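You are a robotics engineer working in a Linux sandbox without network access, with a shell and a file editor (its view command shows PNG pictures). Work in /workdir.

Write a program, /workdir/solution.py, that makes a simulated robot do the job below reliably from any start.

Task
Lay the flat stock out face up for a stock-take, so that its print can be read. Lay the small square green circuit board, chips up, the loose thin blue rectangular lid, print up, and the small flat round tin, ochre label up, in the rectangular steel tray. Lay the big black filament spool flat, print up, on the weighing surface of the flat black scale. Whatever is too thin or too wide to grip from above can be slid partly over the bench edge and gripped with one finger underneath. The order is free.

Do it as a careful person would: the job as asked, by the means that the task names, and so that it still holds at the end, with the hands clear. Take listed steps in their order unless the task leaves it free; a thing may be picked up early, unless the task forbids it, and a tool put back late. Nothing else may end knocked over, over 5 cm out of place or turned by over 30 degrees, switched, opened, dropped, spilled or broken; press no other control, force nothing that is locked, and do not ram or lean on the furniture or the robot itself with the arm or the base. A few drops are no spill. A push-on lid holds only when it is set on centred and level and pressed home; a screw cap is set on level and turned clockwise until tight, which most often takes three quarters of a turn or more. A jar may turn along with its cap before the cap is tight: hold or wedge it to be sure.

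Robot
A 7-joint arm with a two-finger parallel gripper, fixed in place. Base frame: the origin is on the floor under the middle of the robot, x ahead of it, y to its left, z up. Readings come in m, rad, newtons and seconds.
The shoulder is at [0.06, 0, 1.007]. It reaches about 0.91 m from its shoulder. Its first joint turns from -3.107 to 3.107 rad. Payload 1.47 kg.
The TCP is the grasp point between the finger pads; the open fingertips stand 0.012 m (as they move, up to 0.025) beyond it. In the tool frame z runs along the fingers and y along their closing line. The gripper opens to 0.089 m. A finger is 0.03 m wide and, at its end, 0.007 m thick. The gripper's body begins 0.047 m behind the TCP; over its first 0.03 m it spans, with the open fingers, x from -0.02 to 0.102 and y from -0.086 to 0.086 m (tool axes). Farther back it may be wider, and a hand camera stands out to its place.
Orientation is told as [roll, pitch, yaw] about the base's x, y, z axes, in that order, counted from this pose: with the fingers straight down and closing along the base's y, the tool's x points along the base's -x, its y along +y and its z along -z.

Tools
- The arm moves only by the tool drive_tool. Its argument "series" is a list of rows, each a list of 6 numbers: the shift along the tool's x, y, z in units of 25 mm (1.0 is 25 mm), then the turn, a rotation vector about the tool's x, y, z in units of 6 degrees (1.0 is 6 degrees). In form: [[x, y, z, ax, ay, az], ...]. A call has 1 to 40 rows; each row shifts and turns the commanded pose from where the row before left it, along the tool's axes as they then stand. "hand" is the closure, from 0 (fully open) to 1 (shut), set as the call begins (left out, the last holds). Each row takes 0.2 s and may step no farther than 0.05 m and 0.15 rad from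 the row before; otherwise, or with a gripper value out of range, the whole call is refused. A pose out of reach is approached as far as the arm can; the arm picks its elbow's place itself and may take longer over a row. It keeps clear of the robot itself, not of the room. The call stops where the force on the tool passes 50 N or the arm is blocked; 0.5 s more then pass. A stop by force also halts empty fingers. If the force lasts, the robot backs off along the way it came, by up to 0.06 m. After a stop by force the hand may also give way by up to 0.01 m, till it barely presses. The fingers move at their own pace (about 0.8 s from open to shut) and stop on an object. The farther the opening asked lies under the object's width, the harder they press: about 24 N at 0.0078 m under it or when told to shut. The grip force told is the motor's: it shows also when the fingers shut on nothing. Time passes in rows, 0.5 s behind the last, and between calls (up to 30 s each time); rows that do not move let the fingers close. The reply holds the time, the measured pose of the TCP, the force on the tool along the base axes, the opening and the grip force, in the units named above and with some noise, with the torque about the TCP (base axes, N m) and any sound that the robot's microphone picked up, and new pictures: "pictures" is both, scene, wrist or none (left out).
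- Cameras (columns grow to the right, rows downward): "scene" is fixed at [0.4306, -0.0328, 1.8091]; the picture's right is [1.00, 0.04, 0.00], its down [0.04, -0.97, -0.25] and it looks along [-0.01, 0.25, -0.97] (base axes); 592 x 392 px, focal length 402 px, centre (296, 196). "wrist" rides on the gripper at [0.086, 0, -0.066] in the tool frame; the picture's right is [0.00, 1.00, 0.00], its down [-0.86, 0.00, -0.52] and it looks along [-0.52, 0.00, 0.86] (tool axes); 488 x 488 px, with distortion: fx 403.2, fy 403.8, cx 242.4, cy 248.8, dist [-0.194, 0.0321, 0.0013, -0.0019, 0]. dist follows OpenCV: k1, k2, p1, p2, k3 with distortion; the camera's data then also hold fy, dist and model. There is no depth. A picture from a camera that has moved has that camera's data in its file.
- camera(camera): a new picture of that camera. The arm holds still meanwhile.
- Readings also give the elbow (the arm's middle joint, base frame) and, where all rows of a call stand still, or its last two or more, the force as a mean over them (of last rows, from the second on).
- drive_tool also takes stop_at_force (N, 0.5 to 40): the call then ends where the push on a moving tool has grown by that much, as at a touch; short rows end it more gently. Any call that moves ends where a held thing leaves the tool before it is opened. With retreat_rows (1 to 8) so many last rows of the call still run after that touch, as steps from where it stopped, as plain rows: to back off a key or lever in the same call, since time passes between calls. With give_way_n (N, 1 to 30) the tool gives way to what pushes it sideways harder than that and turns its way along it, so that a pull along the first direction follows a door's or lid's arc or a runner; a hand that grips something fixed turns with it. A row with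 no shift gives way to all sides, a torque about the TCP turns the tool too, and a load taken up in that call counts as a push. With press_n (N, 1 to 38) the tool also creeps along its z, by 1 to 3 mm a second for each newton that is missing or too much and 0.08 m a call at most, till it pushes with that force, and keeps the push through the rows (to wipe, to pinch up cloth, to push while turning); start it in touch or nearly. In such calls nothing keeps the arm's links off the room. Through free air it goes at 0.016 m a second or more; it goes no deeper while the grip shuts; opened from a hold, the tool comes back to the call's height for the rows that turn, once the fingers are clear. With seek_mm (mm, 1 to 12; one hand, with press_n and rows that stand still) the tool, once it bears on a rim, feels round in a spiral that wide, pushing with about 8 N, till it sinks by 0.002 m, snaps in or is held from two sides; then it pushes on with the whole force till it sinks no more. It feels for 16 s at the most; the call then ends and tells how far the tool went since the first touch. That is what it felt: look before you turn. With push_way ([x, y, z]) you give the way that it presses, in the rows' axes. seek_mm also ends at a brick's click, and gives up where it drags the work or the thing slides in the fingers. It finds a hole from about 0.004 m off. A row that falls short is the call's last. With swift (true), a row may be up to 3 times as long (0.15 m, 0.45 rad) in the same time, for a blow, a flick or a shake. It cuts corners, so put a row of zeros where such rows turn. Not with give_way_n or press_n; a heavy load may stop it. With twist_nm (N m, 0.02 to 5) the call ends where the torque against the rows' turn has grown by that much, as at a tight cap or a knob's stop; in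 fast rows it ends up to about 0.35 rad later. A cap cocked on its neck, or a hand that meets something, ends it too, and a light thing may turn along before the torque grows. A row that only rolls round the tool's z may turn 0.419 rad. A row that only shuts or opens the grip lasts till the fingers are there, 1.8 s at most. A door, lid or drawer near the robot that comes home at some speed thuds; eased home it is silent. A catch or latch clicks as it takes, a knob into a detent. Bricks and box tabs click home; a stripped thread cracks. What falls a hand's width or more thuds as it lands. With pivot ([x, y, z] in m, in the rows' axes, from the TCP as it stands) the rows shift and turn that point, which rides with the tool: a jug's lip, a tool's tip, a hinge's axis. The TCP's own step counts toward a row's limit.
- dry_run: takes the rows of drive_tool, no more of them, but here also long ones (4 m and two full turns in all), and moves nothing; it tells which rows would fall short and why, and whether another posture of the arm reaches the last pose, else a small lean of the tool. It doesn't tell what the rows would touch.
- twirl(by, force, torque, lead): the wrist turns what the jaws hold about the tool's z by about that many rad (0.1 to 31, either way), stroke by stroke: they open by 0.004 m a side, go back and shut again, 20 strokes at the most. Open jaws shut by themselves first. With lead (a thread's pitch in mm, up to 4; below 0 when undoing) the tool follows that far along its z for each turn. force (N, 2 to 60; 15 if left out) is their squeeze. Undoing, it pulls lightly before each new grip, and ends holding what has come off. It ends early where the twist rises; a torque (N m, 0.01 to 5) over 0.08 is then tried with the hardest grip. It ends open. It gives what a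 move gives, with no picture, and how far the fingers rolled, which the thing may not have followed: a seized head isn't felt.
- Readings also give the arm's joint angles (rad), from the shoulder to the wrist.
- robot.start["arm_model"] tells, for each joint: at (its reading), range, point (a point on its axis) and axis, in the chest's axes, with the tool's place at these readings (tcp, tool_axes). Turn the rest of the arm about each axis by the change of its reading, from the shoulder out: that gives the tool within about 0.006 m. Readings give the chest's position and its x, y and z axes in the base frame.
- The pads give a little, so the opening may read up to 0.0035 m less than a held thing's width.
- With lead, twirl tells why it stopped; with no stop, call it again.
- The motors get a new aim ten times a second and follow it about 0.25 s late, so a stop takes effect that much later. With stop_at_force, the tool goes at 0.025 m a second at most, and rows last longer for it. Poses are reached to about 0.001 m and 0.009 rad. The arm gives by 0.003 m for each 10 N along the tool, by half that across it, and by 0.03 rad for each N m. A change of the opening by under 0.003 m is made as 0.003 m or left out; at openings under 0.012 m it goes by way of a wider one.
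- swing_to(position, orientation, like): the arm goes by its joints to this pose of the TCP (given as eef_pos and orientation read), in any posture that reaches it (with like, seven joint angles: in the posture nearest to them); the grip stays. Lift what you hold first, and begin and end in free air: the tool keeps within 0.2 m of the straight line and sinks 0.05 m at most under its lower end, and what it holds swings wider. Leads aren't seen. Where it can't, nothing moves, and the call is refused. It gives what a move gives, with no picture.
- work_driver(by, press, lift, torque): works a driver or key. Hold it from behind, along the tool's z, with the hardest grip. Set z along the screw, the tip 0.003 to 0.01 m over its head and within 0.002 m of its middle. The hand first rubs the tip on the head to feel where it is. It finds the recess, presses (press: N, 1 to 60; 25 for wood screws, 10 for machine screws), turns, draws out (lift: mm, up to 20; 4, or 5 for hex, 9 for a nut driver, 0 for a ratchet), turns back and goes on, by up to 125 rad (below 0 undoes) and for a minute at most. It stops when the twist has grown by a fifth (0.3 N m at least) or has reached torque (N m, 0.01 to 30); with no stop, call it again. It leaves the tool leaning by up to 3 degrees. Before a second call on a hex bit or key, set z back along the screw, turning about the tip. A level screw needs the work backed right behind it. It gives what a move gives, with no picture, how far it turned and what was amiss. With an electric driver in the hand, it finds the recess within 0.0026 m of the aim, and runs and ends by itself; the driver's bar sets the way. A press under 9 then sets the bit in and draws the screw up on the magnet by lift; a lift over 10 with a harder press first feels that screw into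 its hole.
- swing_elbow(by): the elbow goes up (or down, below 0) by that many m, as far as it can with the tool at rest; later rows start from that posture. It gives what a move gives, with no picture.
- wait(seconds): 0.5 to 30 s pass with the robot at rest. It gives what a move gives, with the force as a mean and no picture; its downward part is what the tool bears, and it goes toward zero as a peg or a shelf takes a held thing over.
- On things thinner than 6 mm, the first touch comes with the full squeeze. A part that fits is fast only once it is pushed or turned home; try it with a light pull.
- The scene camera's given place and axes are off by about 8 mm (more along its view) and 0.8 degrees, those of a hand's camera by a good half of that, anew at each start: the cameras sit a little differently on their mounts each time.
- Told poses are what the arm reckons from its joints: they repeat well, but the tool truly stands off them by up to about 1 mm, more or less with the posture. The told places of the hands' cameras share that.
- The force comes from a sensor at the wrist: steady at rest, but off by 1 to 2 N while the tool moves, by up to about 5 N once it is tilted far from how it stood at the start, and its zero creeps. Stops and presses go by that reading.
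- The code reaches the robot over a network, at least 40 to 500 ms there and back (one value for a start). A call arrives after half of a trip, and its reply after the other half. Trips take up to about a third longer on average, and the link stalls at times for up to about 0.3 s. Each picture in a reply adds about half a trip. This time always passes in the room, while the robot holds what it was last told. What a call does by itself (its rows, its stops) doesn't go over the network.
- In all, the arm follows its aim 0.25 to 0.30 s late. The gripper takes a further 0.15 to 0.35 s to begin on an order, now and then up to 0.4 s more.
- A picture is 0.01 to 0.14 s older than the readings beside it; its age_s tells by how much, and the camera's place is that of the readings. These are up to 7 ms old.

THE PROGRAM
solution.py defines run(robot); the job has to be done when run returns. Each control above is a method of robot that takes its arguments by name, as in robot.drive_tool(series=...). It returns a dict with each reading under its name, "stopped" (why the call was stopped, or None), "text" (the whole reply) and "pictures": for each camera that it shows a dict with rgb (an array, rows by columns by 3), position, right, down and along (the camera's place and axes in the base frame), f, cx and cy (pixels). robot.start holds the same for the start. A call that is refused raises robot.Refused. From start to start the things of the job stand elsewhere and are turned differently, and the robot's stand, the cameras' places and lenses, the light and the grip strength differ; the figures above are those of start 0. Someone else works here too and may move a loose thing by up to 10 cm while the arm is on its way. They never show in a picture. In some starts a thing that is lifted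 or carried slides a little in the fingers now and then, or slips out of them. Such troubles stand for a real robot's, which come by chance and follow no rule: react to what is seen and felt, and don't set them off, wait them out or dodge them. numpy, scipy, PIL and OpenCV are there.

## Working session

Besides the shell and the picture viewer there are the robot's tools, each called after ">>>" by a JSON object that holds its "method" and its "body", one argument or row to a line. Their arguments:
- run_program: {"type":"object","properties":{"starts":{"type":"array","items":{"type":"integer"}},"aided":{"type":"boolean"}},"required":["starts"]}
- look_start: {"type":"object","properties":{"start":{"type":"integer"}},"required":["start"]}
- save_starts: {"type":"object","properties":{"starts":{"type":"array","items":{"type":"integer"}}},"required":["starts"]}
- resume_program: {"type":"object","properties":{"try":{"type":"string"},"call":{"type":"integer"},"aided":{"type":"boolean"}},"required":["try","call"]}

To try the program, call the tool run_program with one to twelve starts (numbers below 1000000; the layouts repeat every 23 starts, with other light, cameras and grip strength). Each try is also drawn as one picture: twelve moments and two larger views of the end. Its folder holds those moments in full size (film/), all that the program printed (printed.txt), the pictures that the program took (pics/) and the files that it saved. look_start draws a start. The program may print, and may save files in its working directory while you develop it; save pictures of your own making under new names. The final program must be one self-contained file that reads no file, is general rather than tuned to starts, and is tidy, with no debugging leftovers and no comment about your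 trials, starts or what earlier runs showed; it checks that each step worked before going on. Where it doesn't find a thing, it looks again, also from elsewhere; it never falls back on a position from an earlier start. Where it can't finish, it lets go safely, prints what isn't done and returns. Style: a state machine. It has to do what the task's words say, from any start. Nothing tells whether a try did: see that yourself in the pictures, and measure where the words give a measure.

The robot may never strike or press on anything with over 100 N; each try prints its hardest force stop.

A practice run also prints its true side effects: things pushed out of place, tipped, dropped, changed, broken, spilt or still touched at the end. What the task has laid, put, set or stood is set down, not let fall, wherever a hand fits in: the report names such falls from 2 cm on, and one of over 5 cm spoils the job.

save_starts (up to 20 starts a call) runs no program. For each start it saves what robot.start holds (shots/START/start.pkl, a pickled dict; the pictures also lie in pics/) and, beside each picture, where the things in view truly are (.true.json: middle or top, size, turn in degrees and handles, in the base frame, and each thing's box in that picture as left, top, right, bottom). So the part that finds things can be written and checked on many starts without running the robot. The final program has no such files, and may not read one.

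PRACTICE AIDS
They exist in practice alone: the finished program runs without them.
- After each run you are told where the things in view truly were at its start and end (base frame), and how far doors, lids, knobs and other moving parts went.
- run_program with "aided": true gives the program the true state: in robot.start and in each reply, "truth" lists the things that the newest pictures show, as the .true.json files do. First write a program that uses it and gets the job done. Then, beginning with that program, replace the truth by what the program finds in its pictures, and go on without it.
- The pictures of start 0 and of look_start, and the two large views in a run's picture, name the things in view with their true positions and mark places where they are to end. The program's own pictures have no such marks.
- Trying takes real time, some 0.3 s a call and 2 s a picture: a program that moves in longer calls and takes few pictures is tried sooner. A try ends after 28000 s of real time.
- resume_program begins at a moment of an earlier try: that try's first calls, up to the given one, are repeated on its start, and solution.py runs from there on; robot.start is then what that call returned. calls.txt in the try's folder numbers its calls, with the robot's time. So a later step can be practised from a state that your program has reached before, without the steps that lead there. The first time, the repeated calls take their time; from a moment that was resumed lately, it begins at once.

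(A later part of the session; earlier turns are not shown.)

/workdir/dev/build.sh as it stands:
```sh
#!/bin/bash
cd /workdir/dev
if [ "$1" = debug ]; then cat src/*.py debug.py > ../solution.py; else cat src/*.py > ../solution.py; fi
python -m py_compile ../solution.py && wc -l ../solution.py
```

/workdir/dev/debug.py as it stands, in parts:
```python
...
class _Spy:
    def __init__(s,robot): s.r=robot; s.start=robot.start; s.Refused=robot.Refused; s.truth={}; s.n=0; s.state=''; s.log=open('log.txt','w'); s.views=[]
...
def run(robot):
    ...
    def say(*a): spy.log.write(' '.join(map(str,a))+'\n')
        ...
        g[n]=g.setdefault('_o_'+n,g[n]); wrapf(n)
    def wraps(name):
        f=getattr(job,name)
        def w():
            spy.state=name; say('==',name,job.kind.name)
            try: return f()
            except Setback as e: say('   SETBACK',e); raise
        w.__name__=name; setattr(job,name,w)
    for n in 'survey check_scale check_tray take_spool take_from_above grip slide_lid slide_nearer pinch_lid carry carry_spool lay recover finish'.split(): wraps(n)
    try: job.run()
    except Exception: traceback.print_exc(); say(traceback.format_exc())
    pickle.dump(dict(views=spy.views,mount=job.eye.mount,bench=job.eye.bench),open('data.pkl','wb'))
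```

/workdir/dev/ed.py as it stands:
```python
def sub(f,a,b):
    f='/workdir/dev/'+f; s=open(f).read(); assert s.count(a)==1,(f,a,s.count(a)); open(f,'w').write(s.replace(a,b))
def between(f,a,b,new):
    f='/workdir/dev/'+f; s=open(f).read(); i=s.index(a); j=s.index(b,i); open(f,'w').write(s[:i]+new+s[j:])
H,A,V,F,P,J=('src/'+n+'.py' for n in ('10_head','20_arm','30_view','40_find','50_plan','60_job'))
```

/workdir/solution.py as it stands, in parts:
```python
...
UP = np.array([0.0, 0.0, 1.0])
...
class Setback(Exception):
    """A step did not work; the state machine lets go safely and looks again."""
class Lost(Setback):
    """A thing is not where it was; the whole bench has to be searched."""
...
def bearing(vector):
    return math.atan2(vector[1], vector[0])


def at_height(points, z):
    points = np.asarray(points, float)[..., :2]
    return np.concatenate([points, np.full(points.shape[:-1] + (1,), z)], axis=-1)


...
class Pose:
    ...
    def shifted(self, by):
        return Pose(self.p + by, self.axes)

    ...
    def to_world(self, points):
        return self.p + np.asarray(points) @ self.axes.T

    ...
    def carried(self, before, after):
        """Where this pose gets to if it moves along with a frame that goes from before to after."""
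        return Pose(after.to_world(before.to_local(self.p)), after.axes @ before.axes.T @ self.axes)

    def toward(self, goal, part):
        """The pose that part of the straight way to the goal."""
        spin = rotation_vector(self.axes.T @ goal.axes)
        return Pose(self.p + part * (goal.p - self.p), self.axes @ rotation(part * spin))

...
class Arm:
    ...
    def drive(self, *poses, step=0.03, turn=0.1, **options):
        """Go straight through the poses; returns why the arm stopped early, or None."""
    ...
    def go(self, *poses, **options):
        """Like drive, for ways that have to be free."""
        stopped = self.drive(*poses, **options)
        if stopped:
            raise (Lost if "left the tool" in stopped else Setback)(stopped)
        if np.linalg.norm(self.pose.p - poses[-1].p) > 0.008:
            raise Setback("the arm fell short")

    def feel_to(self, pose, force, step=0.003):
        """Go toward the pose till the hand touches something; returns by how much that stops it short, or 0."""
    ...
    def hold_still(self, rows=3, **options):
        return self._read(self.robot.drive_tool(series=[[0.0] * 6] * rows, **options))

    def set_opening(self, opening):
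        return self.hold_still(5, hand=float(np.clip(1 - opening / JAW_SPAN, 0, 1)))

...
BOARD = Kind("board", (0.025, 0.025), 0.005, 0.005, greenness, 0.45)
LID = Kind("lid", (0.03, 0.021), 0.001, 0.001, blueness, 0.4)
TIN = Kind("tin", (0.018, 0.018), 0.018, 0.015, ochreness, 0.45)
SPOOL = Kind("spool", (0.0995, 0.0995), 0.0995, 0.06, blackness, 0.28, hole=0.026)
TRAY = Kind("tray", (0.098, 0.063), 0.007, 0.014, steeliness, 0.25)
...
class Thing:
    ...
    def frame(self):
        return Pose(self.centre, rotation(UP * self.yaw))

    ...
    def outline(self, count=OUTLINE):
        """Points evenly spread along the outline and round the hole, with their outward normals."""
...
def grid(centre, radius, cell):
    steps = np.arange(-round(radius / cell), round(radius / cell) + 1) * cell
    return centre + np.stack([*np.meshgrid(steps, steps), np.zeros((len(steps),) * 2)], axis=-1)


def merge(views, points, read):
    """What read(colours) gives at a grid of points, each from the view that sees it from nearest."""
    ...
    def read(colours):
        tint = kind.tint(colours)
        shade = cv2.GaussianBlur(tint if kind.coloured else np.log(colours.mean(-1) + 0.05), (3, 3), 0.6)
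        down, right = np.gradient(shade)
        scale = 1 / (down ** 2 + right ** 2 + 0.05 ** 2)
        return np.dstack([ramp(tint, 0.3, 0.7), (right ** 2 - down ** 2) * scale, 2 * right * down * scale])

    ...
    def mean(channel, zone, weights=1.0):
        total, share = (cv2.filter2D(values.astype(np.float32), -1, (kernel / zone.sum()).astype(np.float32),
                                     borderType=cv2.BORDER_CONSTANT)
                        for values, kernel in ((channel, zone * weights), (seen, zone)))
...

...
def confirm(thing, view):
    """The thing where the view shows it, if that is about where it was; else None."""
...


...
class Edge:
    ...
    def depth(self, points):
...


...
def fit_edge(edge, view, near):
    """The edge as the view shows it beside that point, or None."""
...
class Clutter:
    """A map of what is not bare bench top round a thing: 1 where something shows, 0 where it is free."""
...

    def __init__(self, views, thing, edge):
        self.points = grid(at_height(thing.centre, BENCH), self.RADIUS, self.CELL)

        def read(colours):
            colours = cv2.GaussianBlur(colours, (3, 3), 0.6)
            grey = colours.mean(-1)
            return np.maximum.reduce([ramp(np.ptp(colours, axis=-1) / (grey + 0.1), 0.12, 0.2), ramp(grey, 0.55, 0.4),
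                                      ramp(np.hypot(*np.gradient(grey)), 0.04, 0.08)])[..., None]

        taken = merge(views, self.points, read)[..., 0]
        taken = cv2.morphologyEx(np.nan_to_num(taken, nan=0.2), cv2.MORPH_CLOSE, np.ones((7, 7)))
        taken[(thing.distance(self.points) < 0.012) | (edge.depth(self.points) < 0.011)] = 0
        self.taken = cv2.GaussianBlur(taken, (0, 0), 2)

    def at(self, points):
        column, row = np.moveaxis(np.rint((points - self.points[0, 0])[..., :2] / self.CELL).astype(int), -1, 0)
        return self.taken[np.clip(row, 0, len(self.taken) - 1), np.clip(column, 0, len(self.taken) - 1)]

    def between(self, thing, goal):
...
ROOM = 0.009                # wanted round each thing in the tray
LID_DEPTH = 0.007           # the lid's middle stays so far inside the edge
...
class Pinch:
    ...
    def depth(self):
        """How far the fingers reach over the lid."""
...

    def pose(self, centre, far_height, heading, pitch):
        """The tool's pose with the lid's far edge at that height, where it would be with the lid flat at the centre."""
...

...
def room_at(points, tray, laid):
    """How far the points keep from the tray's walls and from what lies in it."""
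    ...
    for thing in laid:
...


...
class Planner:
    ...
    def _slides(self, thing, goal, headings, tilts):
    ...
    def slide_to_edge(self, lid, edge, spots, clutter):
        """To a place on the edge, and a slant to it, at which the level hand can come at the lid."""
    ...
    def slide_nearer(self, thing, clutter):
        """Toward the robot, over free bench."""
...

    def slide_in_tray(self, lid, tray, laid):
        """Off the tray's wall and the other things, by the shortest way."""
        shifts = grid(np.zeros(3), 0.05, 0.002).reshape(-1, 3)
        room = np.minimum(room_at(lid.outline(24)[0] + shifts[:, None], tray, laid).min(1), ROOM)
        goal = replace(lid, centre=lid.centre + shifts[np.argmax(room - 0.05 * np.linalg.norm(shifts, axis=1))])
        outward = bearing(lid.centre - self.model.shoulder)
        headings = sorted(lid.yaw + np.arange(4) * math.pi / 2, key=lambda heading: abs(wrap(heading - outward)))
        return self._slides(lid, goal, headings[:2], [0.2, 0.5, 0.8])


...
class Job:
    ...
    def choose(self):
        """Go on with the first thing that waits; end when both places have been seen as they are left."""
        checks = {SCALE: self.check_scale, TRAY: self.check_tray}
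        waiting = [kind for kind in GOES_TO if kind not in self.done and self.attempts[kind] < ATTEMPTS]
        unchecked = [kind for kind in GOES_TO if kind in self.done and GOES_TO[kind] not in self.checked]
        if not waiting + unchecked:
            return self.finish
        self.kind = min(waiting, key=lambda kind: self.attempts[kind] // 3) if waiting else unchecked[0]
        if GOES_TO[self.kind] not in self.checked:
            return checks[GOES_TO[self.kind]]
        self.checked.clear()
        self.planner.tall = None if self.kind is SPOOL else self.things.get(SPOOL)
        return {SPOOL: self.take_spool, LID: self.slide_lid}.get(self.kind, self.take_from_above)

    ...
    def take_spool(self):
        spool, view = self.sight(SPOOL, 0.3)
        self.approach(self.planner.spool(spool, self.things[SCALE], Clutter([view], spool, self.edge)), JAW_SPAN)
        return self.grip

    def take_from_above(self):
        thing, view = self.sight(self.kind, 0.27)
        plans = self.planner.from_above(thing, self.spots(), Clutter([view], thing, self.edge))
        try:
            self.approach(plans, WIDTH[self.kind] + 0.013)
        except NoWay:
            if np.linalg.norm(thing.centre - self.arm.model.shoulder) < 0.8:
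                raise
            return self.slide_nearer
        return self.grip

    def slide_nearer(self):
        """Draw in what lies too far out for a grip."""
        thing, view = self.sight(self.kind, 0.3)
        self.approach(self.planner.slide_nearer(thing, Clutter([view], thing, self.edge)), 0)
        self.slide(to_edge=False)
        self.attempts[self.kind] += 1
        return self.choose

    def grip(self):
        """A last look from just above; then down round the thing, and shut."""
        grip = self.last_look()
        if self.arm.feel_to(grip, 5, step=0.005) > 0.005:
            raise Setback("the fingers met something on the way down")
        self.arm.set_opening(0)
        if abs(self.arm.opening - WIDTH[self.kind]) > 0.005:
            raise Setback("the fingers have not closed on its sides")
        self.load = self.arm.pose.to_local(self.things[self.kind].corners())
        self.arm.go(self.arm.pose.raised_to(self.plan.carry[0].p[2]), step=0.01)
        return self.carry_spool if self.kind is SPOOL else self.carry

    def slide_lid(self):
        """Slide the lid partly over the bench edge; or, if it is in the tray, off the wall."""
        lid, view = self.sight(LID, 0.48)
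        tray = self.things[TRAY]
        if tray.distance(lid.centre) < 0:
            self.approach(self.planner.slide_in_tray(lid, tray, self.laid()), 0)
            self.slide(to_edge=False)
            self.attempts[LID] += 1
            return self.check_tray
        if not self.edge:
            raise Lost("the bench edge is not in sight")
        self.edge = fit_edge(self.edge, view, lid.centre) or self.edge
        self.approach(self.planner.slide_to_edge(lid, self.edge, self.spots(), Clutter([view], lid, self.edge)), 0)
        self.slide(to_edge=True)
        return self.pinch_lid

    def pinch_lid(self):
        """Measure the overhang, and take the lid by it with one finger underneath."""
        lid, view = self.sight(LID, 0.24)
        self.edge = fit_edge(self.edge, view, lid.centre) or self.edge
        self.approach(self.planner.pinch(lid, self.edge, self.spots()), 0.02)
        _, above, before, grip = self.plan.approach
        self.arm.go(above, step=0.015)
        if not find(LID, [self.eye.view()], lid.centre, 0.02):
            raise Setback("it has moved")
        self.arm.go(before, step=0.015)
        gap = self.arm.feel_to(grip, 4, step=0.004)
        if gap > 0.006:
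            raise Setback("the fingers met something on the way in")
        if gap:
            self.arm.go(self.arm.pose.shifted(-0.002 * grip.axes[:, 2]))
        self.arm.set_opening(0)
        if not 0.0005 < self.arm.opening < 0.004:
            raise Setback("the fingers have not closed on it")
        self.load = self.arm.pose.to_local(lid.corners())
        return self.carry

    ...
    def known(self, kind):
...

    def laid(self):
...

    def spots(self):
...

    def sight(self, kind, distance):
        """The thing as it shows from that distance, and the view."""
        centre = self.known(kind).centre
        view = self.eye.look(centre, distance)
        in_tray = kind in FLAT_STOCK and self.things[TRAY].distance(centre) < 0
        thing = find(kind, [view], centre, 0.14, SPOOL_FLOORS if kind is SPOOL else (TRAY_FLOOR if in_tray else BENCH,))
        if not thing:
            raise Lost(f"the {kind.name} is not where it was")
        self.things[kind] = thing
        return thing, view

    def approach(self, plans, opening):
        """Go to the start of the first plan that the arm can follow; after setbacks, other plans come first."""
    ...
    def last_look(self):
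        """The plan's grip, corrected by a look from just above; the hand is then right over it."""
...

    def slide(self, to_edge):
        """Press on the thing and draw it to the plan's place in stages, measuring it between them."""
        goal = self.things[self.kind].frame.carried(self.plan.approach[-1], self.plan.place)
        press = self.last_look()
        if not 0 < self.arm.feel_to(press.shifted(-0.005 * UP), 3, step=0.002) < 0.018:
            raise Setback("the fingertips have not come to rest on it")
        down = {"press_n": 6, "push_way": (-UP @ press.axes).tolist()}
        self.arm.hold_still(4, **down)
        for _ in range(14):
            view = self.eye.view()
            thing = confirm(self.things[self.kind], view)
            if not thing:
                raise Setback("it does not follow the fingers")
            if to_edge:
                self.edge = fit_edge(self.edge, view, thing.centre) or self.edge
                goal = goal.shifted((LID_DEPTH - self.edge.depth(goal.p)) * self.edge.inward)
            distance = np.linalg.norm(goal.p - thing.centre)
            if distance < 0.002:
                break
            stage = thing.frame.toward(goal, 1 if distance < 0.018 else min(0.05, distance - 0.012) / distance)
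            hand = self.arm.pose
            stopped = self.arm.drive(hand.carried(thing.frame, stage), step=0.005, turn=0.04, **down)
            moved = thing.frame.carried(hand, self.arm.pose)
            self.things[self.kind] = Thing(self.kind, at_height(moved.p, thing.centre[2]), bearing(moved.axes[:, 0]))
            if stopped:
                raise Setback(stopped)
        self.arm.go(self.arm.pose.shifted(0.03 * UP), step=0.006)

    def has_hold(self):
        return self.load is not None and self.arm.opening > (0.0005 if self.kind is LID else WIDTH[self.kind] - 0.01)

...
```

View /workdir/runs/025_start10/film.png

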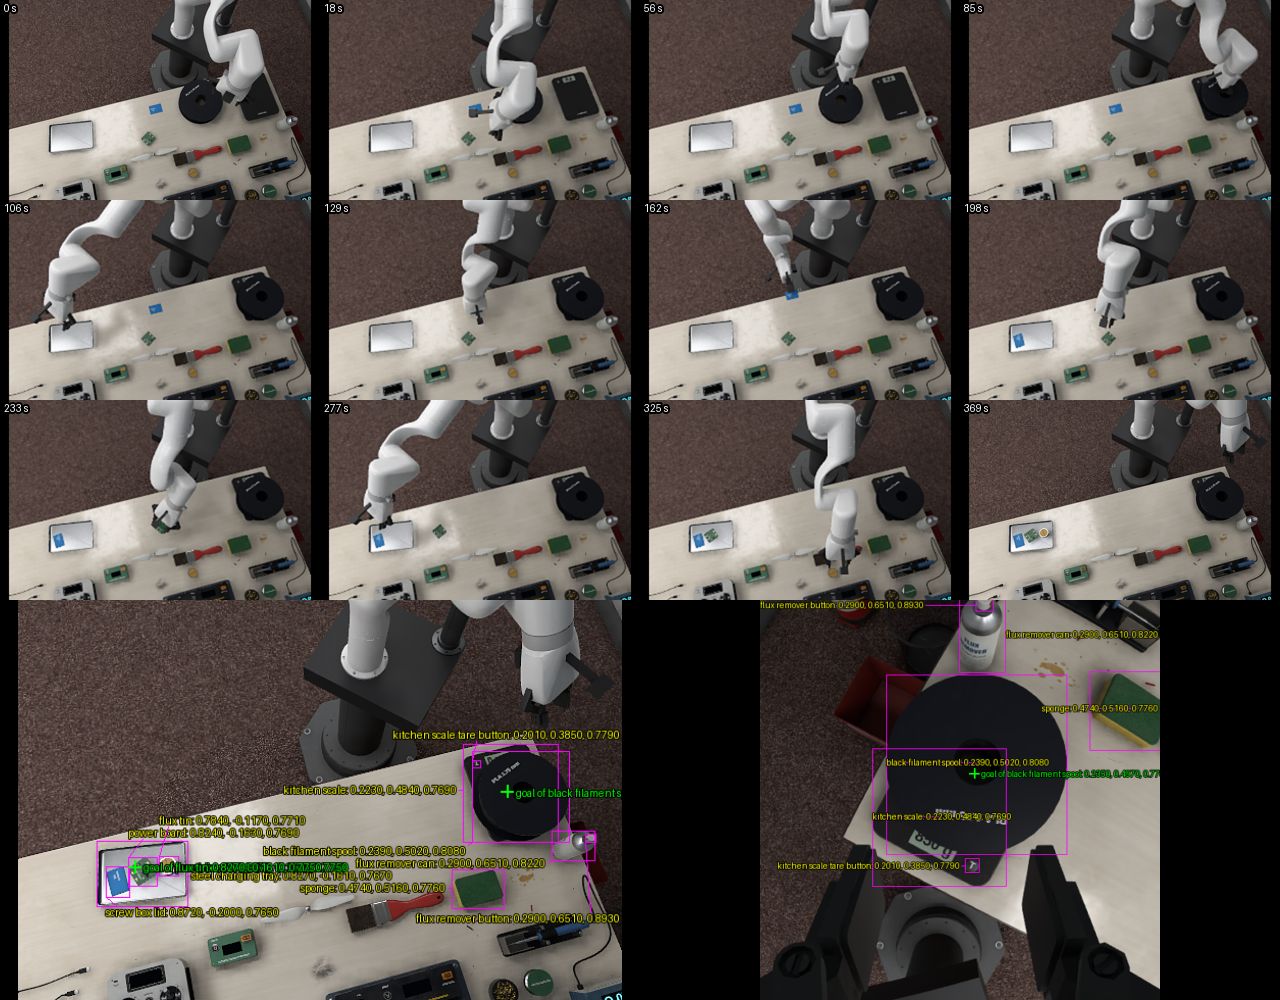

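```bash
cd /workdir/dev && python - <<'E'
from ed import *
sub(F,"    def __init__(self, views, thing, edge):\n","    def __init__(self, view, thing, edge, known):\n")
sub(F,"        taken = merge(views, self.points, read)[..., 0]\n","        taken = merge([view], self.points, read)[..., 0]\n")
sub(F,'''        taken[(thing.distance(self.points) < 0.012) | (edge.depth(self.points) < 0.011)] = 0
''','''        taken[(thing.distance(self.points) < 0.012) | (edge.depth(self.points) < 0.011)] = 0
        if TRAY in known:
            distance = known[TRAY].distance(self.points)
            taken[distance < 0.003] = distance[distance < 0.003] > -0.007
        for kind in {BOARD, TIN} & set(known) - {thing.kind}:
            taken[known[kind].distance(self.points) < 0.003] = 1
''')
s=open('/workdir/dev/'+J).read()
s=s.replace("Clutter([view], spool, self.edge)","self.clutter(view)").replace("Clutter([view], thing, self.edge)","self.clutter(view)").replace("Clutter([view], lid, self.edge)","self.clutter(view)")
open('/workdir/dev/'+J,'w').write(s)
sub(J,'''    def sight(self, kind''','''    def clutter(self, view):
        if not self.edge:
            raise Lost("the bench edge is not in sight")
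        return Clutter(view, self.things[self.kind], self.edge, self.things)

    def sight(self, kind''')
sub(J,'''        if not self.edge:
            raise Lost("the bench edge is not in sight")
        self.edge = fit_edge(self.edge, view, lid.centre) or self.edge
        self.approach(self.planner.slide_to_edge(lid, self.edge, self.spots(), self.clutter(view)), 0)
''','''        clutter = self.clutter(view)
        self.edge = fit_edge(self.edge, view, lid.centre) or self.edge
        self.approach(self.planner.slide_to_edge(lid, self.edge, self.spots(), clutter), 0)
''')
sub('debug.py',"    def wraps(name):",'''    if 'FAULT' in g:
        rng=np.random.default_rng(int(abs(robot.start['eef_pos'][0])*1e4)+FAULT); left={LID:1,BOARD:1,TIN:1,SPOOL:1}
        def faulty(name):
            f=getattr(job,name)
            def w():
                k=job.kind
                if not left[k] or rng.random()<0.2: left[k]=0; return f()
                left[k]=0; arm=job.arm; c=job.plan.carry; arm.go(*c[:-1],step=0.015,turn=0.07); a=arm.pose; b=c[-1]; parts=np.linspace(0,1,200)
                if k is SPOOL: part=rng.uniform(0,0.8)
                else:
                    d=np.array([job.things[TRAY].distance(a.toward(b,s).to_world(job.load).mean(0)) for s in parts]); part=parts[np.argmin(np.abs(d-rng.uniform(-.03,.02)-0.015*(k is LID)))]
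                arm.go(a.toward(b,part),step=0.015,turn=0.07); say('   FAULT drop'); arm.set_opening(arm.opening+0.008); arm.set_opening(0); raise Lost('FAULT')
            w.__name__=name; setattr(job,name,w)
        faulty('carry'); faulty('carry_spool')
    def wraps(name):''')
E
cd .. && dev/build.sh debug && echo "FAULT=1" >> solution.py
```

```text
1499 ../solution.py
```

>>> {"method": "run_program", "body": {
  "starts": [15,18,19,20],
  "aided": true
}}

```text
start 15: the program ran to its end; ended at 1131 s after 551 calls; force stops 0; side effects: flux tin tipped; flux tin was let fall 4 cm into its place; picture: runs/026_start15/film.png
truly, at the start (base frame, m): power board middle [0.768, -0.049, 0.765], turned -23.0 degrees; steel charging tray middle [0.622, -0.071, 0.767], turned -45.0 degrees; screw box lid middle [0.481, 0.071, 0.761], turned -45.0 degrees; flux tin middle [0.617, 0.107, 0.767], turned -46.0 degrees; black filament spool middle [0.415, 0.258, 0.79], turned -135.0 degrees; kitchen scale pan top [0.2, 0.462, 0.778], turned -45.0 degrees; sponge middle [0.438, 0.481, 0.776]; paint brush middle [0.569, 0.343, 0.768], turned -45.0 degrees; wire offcut middle [0.495, 0.515, 0.761], turned -25.0 degrees; wire offcut middle [0.521, 0.506, 0.761], turned 85.0 degrees; kitchen scale middle [0.187, 0.449, 0.769], turned -45.0 degrees; flux remover can middle [0.255, 0.615, 0.822], turned -45.0 degrees; wire offcut middle [0.411, 0.607, 0.761], turned 30.0 degrees; soldering iron middle [0.455, 0.649, 0.796], turned -45.0 degrees; iron rest middle [0.457, 0.646, 0.782], turned -45.0 degrees; thrust stand arm key middle [0.738, 0.41, 0.797], slid to -0.0 (shut 0.0, open 0.002)
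truly, at the end (base frame, m): power board middle [0.587, -0.038, 0.769], turned -13.0 degrees; steel charging tray middle [0.626, -0.069, 0.767], turned -43.0 degrees; screw box lid middle [0.527, 0.003, 0.769], turned -61.0 degrees; flux tin middle [0.665, 0.054, 0.767], turned -69.0 degrees; black filament spool middle [0.203, 0.467, 0.808], turned -130.0 degrees; kitchen scale pan top [0.199, 0.463, 0.778], turned -45.0 degrees; white propeller middle [0.668, 0.173, 0.769], turned -45.0 degrees; checker load key middle [0.843, 0.044, 0.783], slid to -0.0 (shut 0.0, open 0.002); battery checker middle [0.824, 0.074, 0.774], turned -45.0 degrees
truly, parts that move: thrust stand arm key slides from 0 (shut) to 2 (open) mm: -0 at the start, -0 to -0 on the way, -0 at the end; flux remover button slides from 0 (shut) to 3 (open) mm: -0 at the start, -0 to -0 on the way, -0 at the end; thrust stand throttle dial turns from 0 (shut) to 180 (open) degrees: 0 at the start, 0 to 0 on the way, 0 at the end; checker load key slides from 0 (shut) to 2 (open) mm: -0 at the start, -0 to -0 on the way, -0 at the end; thrust stand guard turns from 0 (shut) to 95 (open) degrees: -0 at the start, -0 to -0 on the way, -0 at the end; kitchen scale tare button slides from 0 (shut) to 2 (open) mm: -0 at the start, -0 to -0 on the way, -0 at the end; radio roll stick turns from -25 (shut) to 25 (open) degrees: -0 at the start, -0 to -0 on the way, -0 at the end; radio throttle stick turns from -25 (shut) to 25 (open) degrees: -25 at the start, -25 to -25 on the way, -25 at the end
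spool, grip: it has moved
spool, carry_spool: FAULT
lid, carry: FAULT
lid, slide_lid: it has moved
lid, slide_lid: it has moved
board, carry: FAULT
tin, carry: FAULT
tin, take_from_above: the tin is not where it was
tin, take_from_above: the tin is not where it was
lid, slide_lid: it has moved
lid, slide_lid: it has moved
lid, slide_lid: it has moved
tin, take_from_above: the tin is not where it was
tin, take_from_above: the tin is not where it was
tin, take_from_above: the tin is not where it was
lid, slide_lid: it has moved
lid, slide_lid: it does not follow the fingers
lid, slide_lid: it has moved
tin, take_from_above: the tin is not where it was
tin, take_from_above: the tin is not where it was
tin, take_from_above: the tin is not where it was
done: the spool face up in its place, the scale
NOT DONE: the lid face up in its place, the tray
done: the board face up in its place, the tray
NOT DONE: the tin face up in its place, the tray

start 18: the program ran to its end; ended at 318 s after 167 calls; force stops 0; side effects: none; picture: runs/026_start18/film.png
truly, at the start (base frame, m): power board middle [0.644, 0.067, 0.765], turned -59.0 degrees; steel charging tray middle [0.82, -0.146, 0.767], turned -22.0 degrees; screw box lid middle [0.516, 0.106, 0.761], turned -45.0 degrees; flux tin middle [0.415, 0.142, 0.767], turned 92.0 degrees; black filament spool middle [0.395, 0.349, 0.79], turned -37.0 degrees; kitchen scale pan top [0.235, 0.497, 0.778], turned -45.0 degrees; white propeller middle [0.703, 0.209, 0.769], turned -45.0 degrees; paint brush middle [0.604, 0.379, 0.768], turned -45.0 degrees
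truly, at the end (base frame, m): power board middle [0.826, -0.159, 0.769], turned -112.0 degrees; steel charging tray middle [0.82, -0.146, 0.767], turned -22.0 degrees; screw box lid middle [0.887, -0.157, 0.765], turned -112.0 degrees; flux tin middle [0.778, -0.118, 0.771], turned -4.0 degrees; black filament spool middle [0.237, 0.5, 0.808], turned -35.0 degrees; kitchen scale pan top [0.235, 0.497, 0.778], turned -45.0 degrees; flux remover button middle [0.29, 0.651, 0.893], slid to -0.0 (shut 0.0, open 0.003); kitchen scale tare button middle [0.201, 0.385, 0.779], slid to -0.0 (shut 0.0, open 0.002); kitchen scale middle [0.223, 0.484, 0.769], turned -45.0 degrees; flux remover can middle [0.29, 0.651, 0.822], turned -45.0 degrees; sponge middle [0.474, 0.516, 0.776]
truly, parts that move: flux remover button slides from 0 (shut) to 3 (open) mm: -0 at the start, -0 to -0 on the way, -0 at the end; thrust stand throttle dial turns from 0 (shut) to 180 (open) degrees: 0 at the start, 0 to 0 on the way, 0 at the end; thrust stand arm key slides from 0 (shut) to 2 (open) mm: -0 at the start, -0 to -0 on the way, -0 at the end; kitchen scale tare button slides from 0 (shut) to 2 (open) mm: -0 at the start, -0 to -0 on the way, -0 at the end; radio throttle stick turns from -25 (shut) to 25 (open) degrees: -25 at the start, -25 to -25 on the way, -25 at the end; checker load key slides from 0 (shut) to 2 (open) mm: -0 at the start, -0 to -0 on the way, -0 at the end; radio roll stick turns from -25 (shut) to 25 (open) degrees: -0 at the start, -0 to -0 on the way, -0 at the end; radio arm key slides from 0 (shut) to 2 (open) mm: -0 at the start, -0 to -0 on the way, -0 at the end
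spool, carry_spool: FAULT
done: the spool face up in its place, the scale
done: the lid face up in its place, the tray
done: the board face up in its place, the tray
done: the tin face up in its place, the tray

start 19: the program ran to its end; ended at 637 s after 347 calls; force stops 0; side effects: none; picture: runs/026_start19/film.png
truly, at the start (base frame, m): power board middle [0.798, 0.245, 0.765], turned 134.0 degrees; steel charging tray middle [0.767, -0.164, 0.767], turned 115.0 degrees; screw box lid middle [0.481, 0.071, 0.761], turned -45.0 degrees; flux tin middle [0.579, 0.161, 0.767], turned -5.0 degrees; black filament spool middle [0.324, 0.246, 0.79], turned 66.0 degrees; kitchen scale pan top [0.2, 0.462, 0.778], turned -45.0 degrees; white propeller middle [0.668, 0.174, 0.769], turned -45.0 degrees; checker load key middle [0.843, 0.044, 0.783], slid to -0.0 (shut 0.0, open 0.002); battery checker middle [0.824, 0.075, 0.774], turned -45.0 degrees; tool drawer middle [0.779, -0.098, 0.655], slid to 0.0 (shut 0.0, open 0.32)
truly, at the end (base frame, m): power board middle [0.779, -0.16, 0.769], turned 33.0 degrees; steel charging tray middle [0.754, -0.171, 0.767], turned 123.0 degrees; screw box lid middle [0.635, -0.096, 0.769], turned -100.0 degrees; flux tin middle [0.758, -0.22, 0.771], turned 5.0 degrees; black filament spool middle [0.2, 0.466, 0.808], turned 68.0 degrees; checker load key middle [0.843, 0.044, 0.783], slid to -0.0 (shut 0.0, open 0.002); battery checker middle [0.824, 0.075, 0.774], turned -45.0 degrees; radio throttle stick middle [0.961, 0.014, 0.821], turned to -25.0 degrees (shut -25.0, open 25.0); radio power key middle [0.999, -0.012, 0.801], slid to -0.0 (shut 0.0, open 0.002); radio roll stick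 middle [1.034, -0.041, 0.823], turned to -0.0 degrees (shut -25.0, open 25.0); radio transmitter middle [1.027, 0.016, 0.78], turned -45.0 degrees; long cable small plug middle [1.033, -0.184, 0.763], turned 45.0 degrees; white propeller middle [0.668, 0.174, 0.769], turned -45.0 degrees; radio arm key middle [0.996, 0.07, 0.801], slid to -0.0 (shut 0.0, open 0.002); short cable small plug middle [1.083, -0.177, 0.763], turned 45.0 degrees
truly, parts that move: checker load key slides from 0 (shut) to 2 (open) mm: -0 at the start, -0 to -0 on the way, -0 at the end; tool drawer slides from 0 (shut) to 320 (open) mm: 0 at the start, 0 to 0 on the way, 0 at the end; flux remover button slides from 0 (shut) to 3 (open) mm: -0 at the start, -0 to -0 on the way, -0 at the end; thrust stand throttle dial turns from 0 (shut) to 180 (open) degrees: 0 at the start, 0 to 0 on the way, 0 at the end; thrust stand arm key slides from 0 (shut) to 2 (open) mm: -0 at the start, -0 to -0 on the way, -0 at the end; kitchen scale tare button slides from 0 (shut) to 2 (open) mm: -0 at the start, -0 to -0 on the way, -0 at the end; radio throttle stick turns from -25 (shut) to 25 (open) degrees: -25 at the start, -25 to -25 on the way, -25 at the end; radio power key slides from 0 (shut) to 2 (open) mm: -0 at the start, -0 to -0 on the way, -0 at the end
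spool, carry_spool: FAULT
spool, grip: it has moved
lid, carry: FAULT
lid, slide_lid: it does not follow the fingers
lid, slide_lid: it has moved
board, carry: FAULT
board, grip: it has moved
lid, slide_lid: it has moved
lid, slide_lid: it has moved
lid, slide_lid: it has moved
lid, slide_lid: it has moved
lid, slide_lid: it has moved
lid, slide_lid: it has moved
done: the spool face up in its place, the scale
NOT DONE: the lid face up in its place, the tray
done: the board face up in its place, the tray
done: the tin face up in its place, the tray

start 20: the program ran to its end; ended at 560 s after 299 calls; force stops 0; side effects: none; picture: runs/026_start20/film.png
truly, at the start (base frame, m): power board middle [0.658, 0.053, 0.765], turned -142.0 degrees; steel charging tray middle [0.712, -0.169, 0.767], turned -35.0 degrees; screw box lid middle [0.516, 0.036, 0.761], turned -45.0 degrees; flux tin middle [0.543, -0.051, 0.767], turned -45.0 degrees; black filament spool middle [0.393, 0.255, 0.79], turned -133.0 degrees; kitchen scale pan top [0.235, 0.426, 0.778], turned -45.0 degrees; paint brush middle [0.604, 0.308, 0.768], turned -45.0 degrees; sponge middle [0.474, 0.446, 0.776]; wire offcut middle [0.556, 0.47, 0.761], turned 85.0 degrees; wire offcut middle [0.53, 0.48, 0.761], turned -25.0 degrees; kitchen scale tare button middle [0.201, 0.314, 0.779], slid to -0.0 (shut 0.0, open 0.002); white propeller middle [0.704, 0.138, 0.769], turned -45.0 degrees; kitchen scale middle [0.223, 0.414, 0.769], turned -45.0 degrees; thrust stand arm key middle [0.773, 0.375, 0.797], slid to -0.0 (shut 0.0, open 0.002); flux remover can middle [0.29, 0.58, 0.822], turned -45.0 degrees; thrust stand throttle dial middle [0.819, 0.338, 0.805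], turned to 0.0 degrees (shut 0.0, open 180.0)
truly, at the end (base frame, m): power board middle [0.675, -0.138, 0.769], turned 159.0 degrees; steel charging tray middle [0.712, -0.166, 0.767], turned -36.0 degrees; screw box lid middle [0.766, -0.19, 0.765], turned -110.0 degrees; flux tin middle [0.717, -0.182, 0.771], turned -40.0 degrees; black filament spool middle [0.237, 0.43, 0.808], turned -133.0 degrees; kitchen scale pan top [0.235, 0.426, 0.778], turned -45.0 degrees; kitchen scale tare button middle [0.201, 0.314, 0.779], slid to -0.0 (shut 0.0, open 0.002); flux remover button middle [0.29, 0.58, 0.893], slid to -0.0 (shut 0.0, open 0.003); kitchen scale middle [0.223, 0.414, 0.769], turned -45.0 degrees; flux remover can middle [0.29, 0.58, 0.822], turned -45.0 degrees; sponge middle [0.474, 0.446, 0.776]
truly, parts that move: kitchen scale tare button slides from 0 (shut) to 2 (open) mm: -0 at the start, -0 to -0 on the way, -0 at the end; thrust stand arm key slides from 0 (shut) to 2 (open) mm: -0 at the start, -0 to -0 on the way, -0 at the end; thrust stand throttle dial turns from 0 (shut) to 180 (open) degrees: 0 at the start, 0 to 0 on the way, 0 at the end; flux remover button slides from 0 (shut) to 3 (open) mm: -0 at the start, -0 to -0 on the way, -0 at the end; checker load key slides from 0 (shut) to 2 (open) mm: -0 at the start, -0 to -0 on the way, -0 at the end; radio throttle stick turns from -25 (shut) to 25 (open) degrees: -25 at the start, -25 to -25 on the way, -25 at the end; radio power key slides from 0 (shut) to 2 (open) mm: -0 at the start, -0 to -0 on the way, -0 at the end; radio roll stick turns from -25 (shut) to 25 (open) degrees: -0 at the start, -0 to -0 on the way, -0 at the end
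spool, grip: it has moved
lid, carry: FAULT
lid, pinch_lid: no way to take it and lay it was found
board, carry: FAULT
tin, carry: FAULT
board, take_from_above: the board is not where it was
done: the spool face up in its place, the scale
done: the lid face up in its place, the tray
done: the board face up in its place, the tray
done: the tin face up in its place, the tray
```

```bash
cd /workdir/dev && python - <<'E'
from ed import *
s=open('/workdir/dev/'+P).read(); i=s.index('    def slide_in_tray')
open('/workdir/dev/'+P,'w').write(s[:i]+'''    def slide_off_rim(self, lid, tray, laid, edge):
        """Off the tray's rim and what lies in it, by the shortest way, pressing on the lid's lower side."""
        shifts = grid(np.zeros(3), 0.05, 0.002).reshape(-1, 3)
        points = lid.outline(24)[0] + shifts[:, None]
        room = room_at(points, tray, laid) if tray.distance(lid.centre) < 0 else tray.distance(points) - 0.01
        room = np.minimum(np.minimum(room.min(1), edge.depth(lid.centre + shifts) - LID_DEPTH), ROOM)
        shift = shifts[np.argmax(room - 0.05 * np.linalg.norm(shifts, axis=1))]
        low_side = replace(lid, centre=lid.centre + 0.008 * shift / (np.linalg.norm(shift) + 1e-6))
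        outward = bearing(lid.centre - self.model.shoulder)
        return self._slides(low_side, replace(lid, centre=low_side.centre + shift),
                            [outward, outward + 0.7, outward - 0.7], [0.6, 0.85])


''')
between(J,'    def slide_nearer(self):','    def grip(self)','''    def slide_nearer(self):
        """Draw in what lies too far out for a grip."""
        thing, view = self.sight(self.kind, 0.3)
        self.approach(self.planner.slide_nearer(thing, self.clutter(view)), 0)
        return self.nudge

    def nudge(self):
        """A short slide by a fingertip; the next look tells how it went."""
        press = self.plan.approach[-1]
        pressing = self.press_on(press)
        self.arm.drive(self.arm.pose.shifted(self.plan.place.p - press.p), step=0.002, **pressing)
        self.arm.go(self.arm.pose.shifted(0.03 * UP), step=0.006)
        self.attempts[self.kind] += 1
        return self.choose

''')
between(J,'    def slide_lid(self):','    def pinch_lid','''    def take_lid(self):
        """The lid has to go to the bench edge first; or off the tray's rim, if it has come to lie on that."""
        lid, view = self.sight(LID, 0.48)
        clutter, tray = self.clutter(view), self.things[TRAY]
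        if tray.distance(lid.outline()[0]).min() < 0.002:
            self.approach(self.planner.slide_off_rim(lid, tray, self.laid(), self.edge), 0)
            return self.nudge
        self.edge = fit_edge(self.edge, view, lid.centre) or self.edge
        self.approach(self.planner.slide_to_edge(lid, self.edge, self.spots(), clutter), 0)
        return self.slide_lid

    def slide_lid(self):
        """Draw the lid partly over the edge in stages, measuring it and the edge between them."""
        goal = self.things[LID].frame.carried(self.plan.approach[-1], self.plan.place)
        pressing = self.press_on(self.last_look())
        for _ in range(14):
            view = self.eye.view()
            lid = confirm(self.things[LID], view)
            if not lid:
                raise Setback("it does not follow the fingers")
            self.edge = fit_edge(self.edge, view, lid.centre) or self.edge
            goal = goal.shifted((LID_DEPTH - self.edge.depth(goal.p)) * self.edge.inward)
            distance = np.linalg.norm(goal.p - lid.centre)
            if distance < 0.002:
                break
            stage = lid.frame.toward(goal, 1 if distance < 0.018 else min(0.05, distance - 0.012) / distance)
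            hand = self.arm.pose
            stopped = self.arm.drive(hand.carried(lid.frame, stage), step=0.005, turn=0.04, **pressing)
            moved = lid.frame.carried(hand, self.arm.pose)
            self.things[LID] = Thing(LID, at_height(moved.p, lid.centre[2]), bearing(moved.axes[:, 0]))
            if stopped:
                raise Setback(stopped)
        self.arm.go(self.arm.pose.shifted(0.03 * UP), step=0.006)
        return self.pinch_lid

''')
between(J,'    def slide(self, to_edge','    def has_hold','''    def press_on(self, press):
        """Bring the fingertips to bear on the thing; returns the options that keep them pressing."""
        if not 0 < self.arm.feel_to(press.shifted(-0.005 * UP), 3, step=0.002) < 0.025:
            raise Setback("the fingertips have not come to rest on it")
        pressing = {"press_n": 6, "push_way": (-UP @ press.axes).tolist()}
        self.arm.hold_still(4, **pressing)
        return pressing

''')
sub(J,"LID: self.slide_lid}","LID: self.take_lid}")
sub('debug.py',"slide_lid slide_nearer","take_lid nudge slide_lid slide_nearer")
sub('debug.py',"if not left[k] or rng.random()<0.2:","if not left[k] or k.name not in FAULTY:")
E
cd .. && dev/build.sh debug && echo "FAULT=1; FAULTY=('lid','board')" >> solution.py
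```

```text
1509 ../solution.py
```

>>> {"method": "run_program", "body": {
  "starts": [15,19,21,22],
  "aided": true
}}

```text
start 15: the program ran to its end; ended at 630 s after 305 calls; force stops 0; side effects: none; picture: runs/027_start15/film.png
truly, at the start (base frame, m): power board middle [0.768, -0.049, 0.765], turned -23.0 degrees; steel charging tray middle [0.622, -0.071, 0.767], turned -45.0 degrees; screw box lid middle [0.481, 0.071, 0.761], turned -45.0 degrees; flux tin middle [0.617, 0.107, 0.767], turned -46.0 degrees; black filament spool middle [0.415, 0.258, 0.79], turned -135.0 degrees; kitchen scale pan top [0.2, 0.462, 0.778], turned -45.0 degrees; sponge middle [0.438, 0.481, 0.776]; paint brush middle [0.569, 0.343, 0.768], turned -45.0 degrees; wire offcut middle [0.495, 0.515, 0.761], turned -25.0 degrees; wire offcut middle [0.521, 0.506, 0.761], turned 85.0 degrees; kitchen scale middle [0.187, 0.449, 0.769], turned -45.0 degrees; flux remover can middle [0.255, 0.615, 0.822], turned -45.0 degrees; wire offcut middle [0.411, 0.607, 0.761], turned 30.0 degrees; soldering iron middle [0.455, 0.649, 0.796], turned -45.0 degrees; iron rest middle [0.457, 0.646, 0.782], turned -45.0 degrees; thrust stand arm key middle [0.738, 0.41, 0.797], slid to -0.0 (shut 0.0, open 0.002)
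truly, at the end (base frame, m): power board middle [0.644, -0.059, 0.769], turned 45.0 degrees; steel charging tray middle [0.621, -0.074, 0.767], turned -45.0 degrees; screw box lid middle [0.522, 0.008, 0.768], turned -47.0 degrees; flux tin middle [0.634, -0.122, 0.771], turned -24.0 degrees; black filament spool middle [0.203, 0.466, 0.808], turned -134.0 degrees; kitchen scale pan top [0.2, 0.462, 0.778], turned -45.0 degrees; white propeller middle [0.668, 0.173, 0.769], turned -45.0 degrees; checker load key middle [0.843, 0.044, 0.783], slid to -0.0 (shut 0.0, open 0.002); battery checker middle [0.824, 0.074, 0.774], turned -45.0 degrees
truly, parts that move: thrust stand arm key slides from 0 (shut) to 2 (open) mm: -0 at the start, -0 to -0 on the way, -0 at the end; flux remover button slides from 0 (shut) to 3 (open) mm: -0 at the start, -0 to -0 on the way, -0 at the end; thrust stand throttle dial turns from 0 (shut) to 180 (open) degrees: 0 at the start, 0 to 0 on the way, 0 at the end; checker load key slides from 0 (shut) to 2 (open) mm: -0 at the start, -0 to -0 on the way, -0 at the end; thrust stand guard turns from 0 (shut) to 95 (open) degrees: -0 at the start, -0 to -0 on the way, -0 at the end; kitchen scale tare button slides from 0 (shut) to 2 (open) mm: -0 at the start, -0 to -0 on the way, -0 at the end; tool drawer slides from 0 (shut) to 320 (open) mm: 0 at the start, 0 to 0 on the way, 0 at the end; tape drawer slides from 0 (shut) to 320 (open) mm: 0 at the start, 0 to 0 on the way, 0 at the end
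lid, carry: FAULT
board, carry: FAULT
done: the spool face up in its place, the scale
NOT DONE: the lid face up in its place, the tray
done: the board face up in its place, the tray
done: the tin face up in its place, the tray

start 19: the program ran to its end; ended at 571 s after 282 calls; force stops 0; side effects: screw box lid was let fall 2 cm into its place; picture: runs/027_start19/film.png
truly, at the start (base frame, m): power board middle [0.798, 0.245, 0.765], turned 134.0 degrees; steel charging tray middle [0.767, -0.164, 0.767], turned 115.0 degrees; screw box lid middle [0.481, 0.071, 0.761], turned -45.0 degrees; flux tin middle [0.579, 0.161, 0.767], turned -5.0 degrees; black filament spool middle [0.324, 0.246, 0.79], turned 66.0 degrees; kitchen scale pan top [0.2, 0.462, 0.778], turned -45.0 degrees; white propeller middle [0.668, 0.174, 0.769], turned -45.0 degrees; checker load key middle [0.843, 0.044, 0.783], slid to -0.0 (shut 0.0, open 0.002); battery checker middle [0.824, 0.075, 0.774], turned -45.0 degrees; tool drawer middle [0.779, -0.098, 0.655], slid to 0.0 (shut 0.0, open 0.32)
truly, at the end (base frame, m): power board middle [0.746, -0.124, 0.769], turned -35.0 degrees; steel charging tray middle [0.765, -0.162, 0.767], turned 116.0 degrees; screw box lid middle [0.647, -0.073, 0.768], turned -79.0 degrees; flux tin middle [0.762, -0.213, 0.771], turned -24.0 degrees; black filament spool middle [0.202, 0.465, 0.808], turned 65.0 degrees; checker load key middle [0.843, 0.044, 0.783], slid to -0.0 (shut 0.0, open 0.002); battery checker middle [0.824, 0.075, 0.774], turned -45.0 degrees; radio throttle stick middle [0.961, 0.014, 0.821], turned to -25.0 degrees (shut -25.0, open 25.0); radio power key middle [0.999, -0.012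, 0.801], slid to -0.0 (shut 0.0, open 0.002); radio roll stick middle [1.034, -0.041, 0.823], turned to -0.0 degrees (shut -25.0, open 25.0); radio transmitter middle [1.027, 0.016, 0.78], turned -45.0 degrees; long cable small plug middle [1.033, -0.184, 0.763], turned 45.0 degrees; radio arm key middle [0.996, 0.07, 0.801], slid to -0.0 (shut 0.0, open 0.002); white propeller middle [0.668, 0.174, 0.769], turned -45.0 degrees; short cable small plug middle [1.083, -0.177, 0.763], turned 45.0 degrees
truly, parts that move: checker load key slides from 0 (shut) to 2 (open) mm: -0 at the start, -0 to -0 on the way, -0 at the end; tool drawer slides from 0 (shut) to 320 (open) mm: 0 at the start, 0 to 0 on the way, 0 at the end; flux remover button slides from 0 (shut) to 3 (open) mm: -0 at the start, -0 to -0 on the way, -0 at the end; thrust stand throttle dial turns from 0 (shut) to 180 (open) degrees: 0 at the start, 0 to 0 on the way, 0 at the end; thrust stand arm key slides from 0 (shut) to 2 (open) mm: -0 at the start, -0 to -0 on the way, -0 at the end; kitchen scale tare button slides from 0 (shut) to 2 (open) mm: -0 at the start, -0 to -0 on the way, -0 at the end; radio throttle stick turns from -25 (shut) to 25 (open) degrees: -25 at the start, -25 to -25 on the way, -25 at the end; radio power key slides from 0 (shut) to 2 (open) mm: -0 at the start, -0 to -0 on the way, -0 at the end
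lid, carry: FAULT
board, carry: FAULT
done: the spool face up in its place, the scale
NOT DONE: the lid face up in its place, the tray
done: the board face up in its place, the tray
done: the tin face up in its place, the tray

start 21: the program ran to its end; ended at 455 s after 238 calls; force stops 0; side effects: none; picture: runs/027_start21/film.png
truly, at the start (base frame, m): power board middle [0.815, 0.288, 0.765], turned 98.0 degrees; steel charging tray middle [0.735, -0.011, 0.767], turned 141.0 degrees; screw box lid middle [0.481, 0.141, 0.761], turned -45.0 degrees; flux tin middle [0.625, 0.177, 0.767], turned -153.0 degrees; black filament spool middle [0.342, 0.291, 0.79], turned -123.0 degrees; kitchen scale pan top [0.2, 0.532, 0.778], turned -45.0 degrees; paint brush middle [0.569, 0.414, 0.768], turned -45.0 degrees; sponge middle [0.438, 0.552, 0.776]; white propeller middle [0.668, 0.244, 0.769], turned -45.0 degrees; kitchen scale tare button middle [0.165, 0.42, 0.779], slid to -0.0 (shut 0.0, open 0.002); wire offcut middle [0.521, 0.576, 0.761], turned 85.0 degrees; wire offcut middle [0.495, 0.586, 0.761], turned -25.0 degrees; kitchen scale middle [0.187, 0.52, 0.769], turned -45.0 degrees; flux remover button middle [0.255, 0.686, 0.893], slid to -0.0 (shut 0.0, open 0.003); thrust stand arm key middle [0.738, 0.481, 0.797], slid to -0.0 (shut 0.0, open 0.002); thrust stand throttle dial middle [0.784, 0.444, 0.805], turned to 0.0 degrees (shut 0.0, open 180.0)
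truly, at the end (base frame, m): power board middle [0.735, -0.023, 0.769], turned 96.0 degrees; steel charging tray middle [0.736, -0.011, 0.767], turned 141.0 degrees; screw box lid middle [0.791, -0.035, 0.765], turned -99.0 degrees; flux tin middle [0.697, 0.027, 0.771], turned -150.0 degrees; black filament spool middle [0.202, 0.538, 0.808], turned -123.0 degrees; kitchen scale pan top [0.2, 0.532, 0.778], turned -45.0 degrees; flux remover button middle [0.255, 0.686, 0.893], slid to -0.0 (shut 0.0, open 0.003); kitchen scale tare button middle [0.165, 0.42, 0.779], slid to -0.0 (shut 0.0, open 0.002); kitchen scale middle [0.187, 0.52, 0.769], turned -45.0 degrees; flux remover can middle [0.255, 0.686, 0.822], turned -45.0 degrees; sponge middle [0.438, 0.552, 0.776]
truly, parts that move: kitchen scale tare button slides from 0 (shut) to 2 (open) mm: -0 at the start, -0 to -0 on the way, -0 at the end; flux remover button slides from 0 (shut) to 3 (open) mm: -0 at the start, -0 to -0 on the way, -0 at the end; thrust stand arm key slides from 0 (shut) to 2 (open) mm: -0 at the start, -0 to -0 on the way, -0 at the end; thrust stand throttle dial turns from 0 (shut) to 180 (open) degrees: 0 at the start, 0 to 0 on the way, 0 at the end; checker load key slides from 0 (shut) to 2 (open) mm: -0 at the start, -0 to -0 on the way, -0 at the end; tape drawer slides from 0 (shut) to 320 (open) mm: 0 at the start, 0 to 0 on the way, 0 at the end; spares drawer slides from 0 (shut) to 320 (open) mm: 0 at the start, 0 to 0 on the way, 0 at the end; radio throttle stick turns from -25 (shut) to 25 (open) degrees: -25 at the start, -25 to -25 on the way, -25 at the end
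lid, carry: stopped in row 14: the held thing left the tool; the commanded pose is now the measured one
board, carry: FAULT
tin, carry: stopped in row 1: the held thing left the tool; the commanded pose is now the measured one
done: the spool face up in its place, the scale
done: the lid face up in its place, the tray
done: the board face up in its place, the tray
done: the tin face up in its place, the tray

start 22: the program ran to its end; ended at 662 s after 351 calls; force stops 0; side effects: charge tray was pushed out of place; picture: runs/027_start22/film.png
truly, at the start (base frame, m): power board middle [0.646, 0.159, 0.765], turned 84.0 degrees; steel charging tray middle [0.811, -0.184, 0.767], turned -174.0 degrees; screw box lid middle [0.552, 0.071, 0.761], turned -45.0 degrees; flux tin middle [0.631, 0.017, 0.767], turned -86.0 degrees; black filament spool middle [0.418, 0.282, 0.79], turned -129.0 degrees; kitchen scale pan top [0.271, 0.462, 0.778], turned -45.0 degrees
truly, at the end (base frame, m): power board middle [0.841, -0.221, 0.769], turned 85.0 degrees; steel charging tray middle [0.893, -0.236, 0.767], turned 175.0 degrees; screw box lid middle [0.893, -0.199, 0.77], turned -101.0 degrees; flux tin middle [0.888, -0.276, 0.771], turned -78.0 degrees; black filament spool middle [0.275, 0.465, 0.808], turned -131.0 degrees; checker load key middle [0.914, 0.044, 0.783], slid to -0.0 (shut 0.0, open 0.002); radio throttle stick middle [1.032, 0.014, 0.821], turned to -25.0 degrees (shut -25.0, open 25.0); long cable small plug middle [1.104, -0.184, 0.763], turned 45.0 degrees; radio roll stick middle [1.104, -0.041, 0.823], turned to -0.0 degrees (shut -25.0, open 25.0); battery checker middle [0.894, 0.075, 0.774], turned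 -45.0 degrees; radio transmitter middle [1.098, 0.016, 0.78], turned -45.0 degrees; short cable small plug middle [1.153, -0.177, 0.763], turned 45.0 degrees
truly, parts that move: flux remover button slides from 0 (shut) to 3 (open) mm: -0 at the start, -0 to -0 on the way, -0 at the end; thrust stand arm key slides from 0 (shut) to 2 (open) mm: -0 at the start, -0 to -0 on the way, -0 at the end; thrust stand throttle dial turns from 0 (shut) to 180 (open) degrees: 0 at the start, 0 to 0 on the way, 0 at the end; checker load key slides from 0 (shut) to 2 (open) mm: -0 at the start, -0 to -0 on the way, -0 at the end; kitchen scale tare button slides from 0 (shut) to 2 (open) mm: -0 at the start, -0 to -0 on the way, -0 at the end; radio throttle stick turns from -25 (shut) to 25 (open) degrees: -25 at the start, -25 to -25 on the way, -25 at the end; radio power key slides from 0 (shut) to 2 (open) mm: -0 at the start, -0 to -0 on the way, -0 at the end; tool drawer slides from 0 (shut) to 320 (open) mm: 0 at the start, 0 to 0 on the way, 0 at the end
lid, carry: FAULT
board, carry: FAULT
done: the spool face up in its place, the scale
NOT DONE: the lid face up in its place, the tray
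done: the board face up in its place, the tray
done: the tin face up in its place, the tray
```

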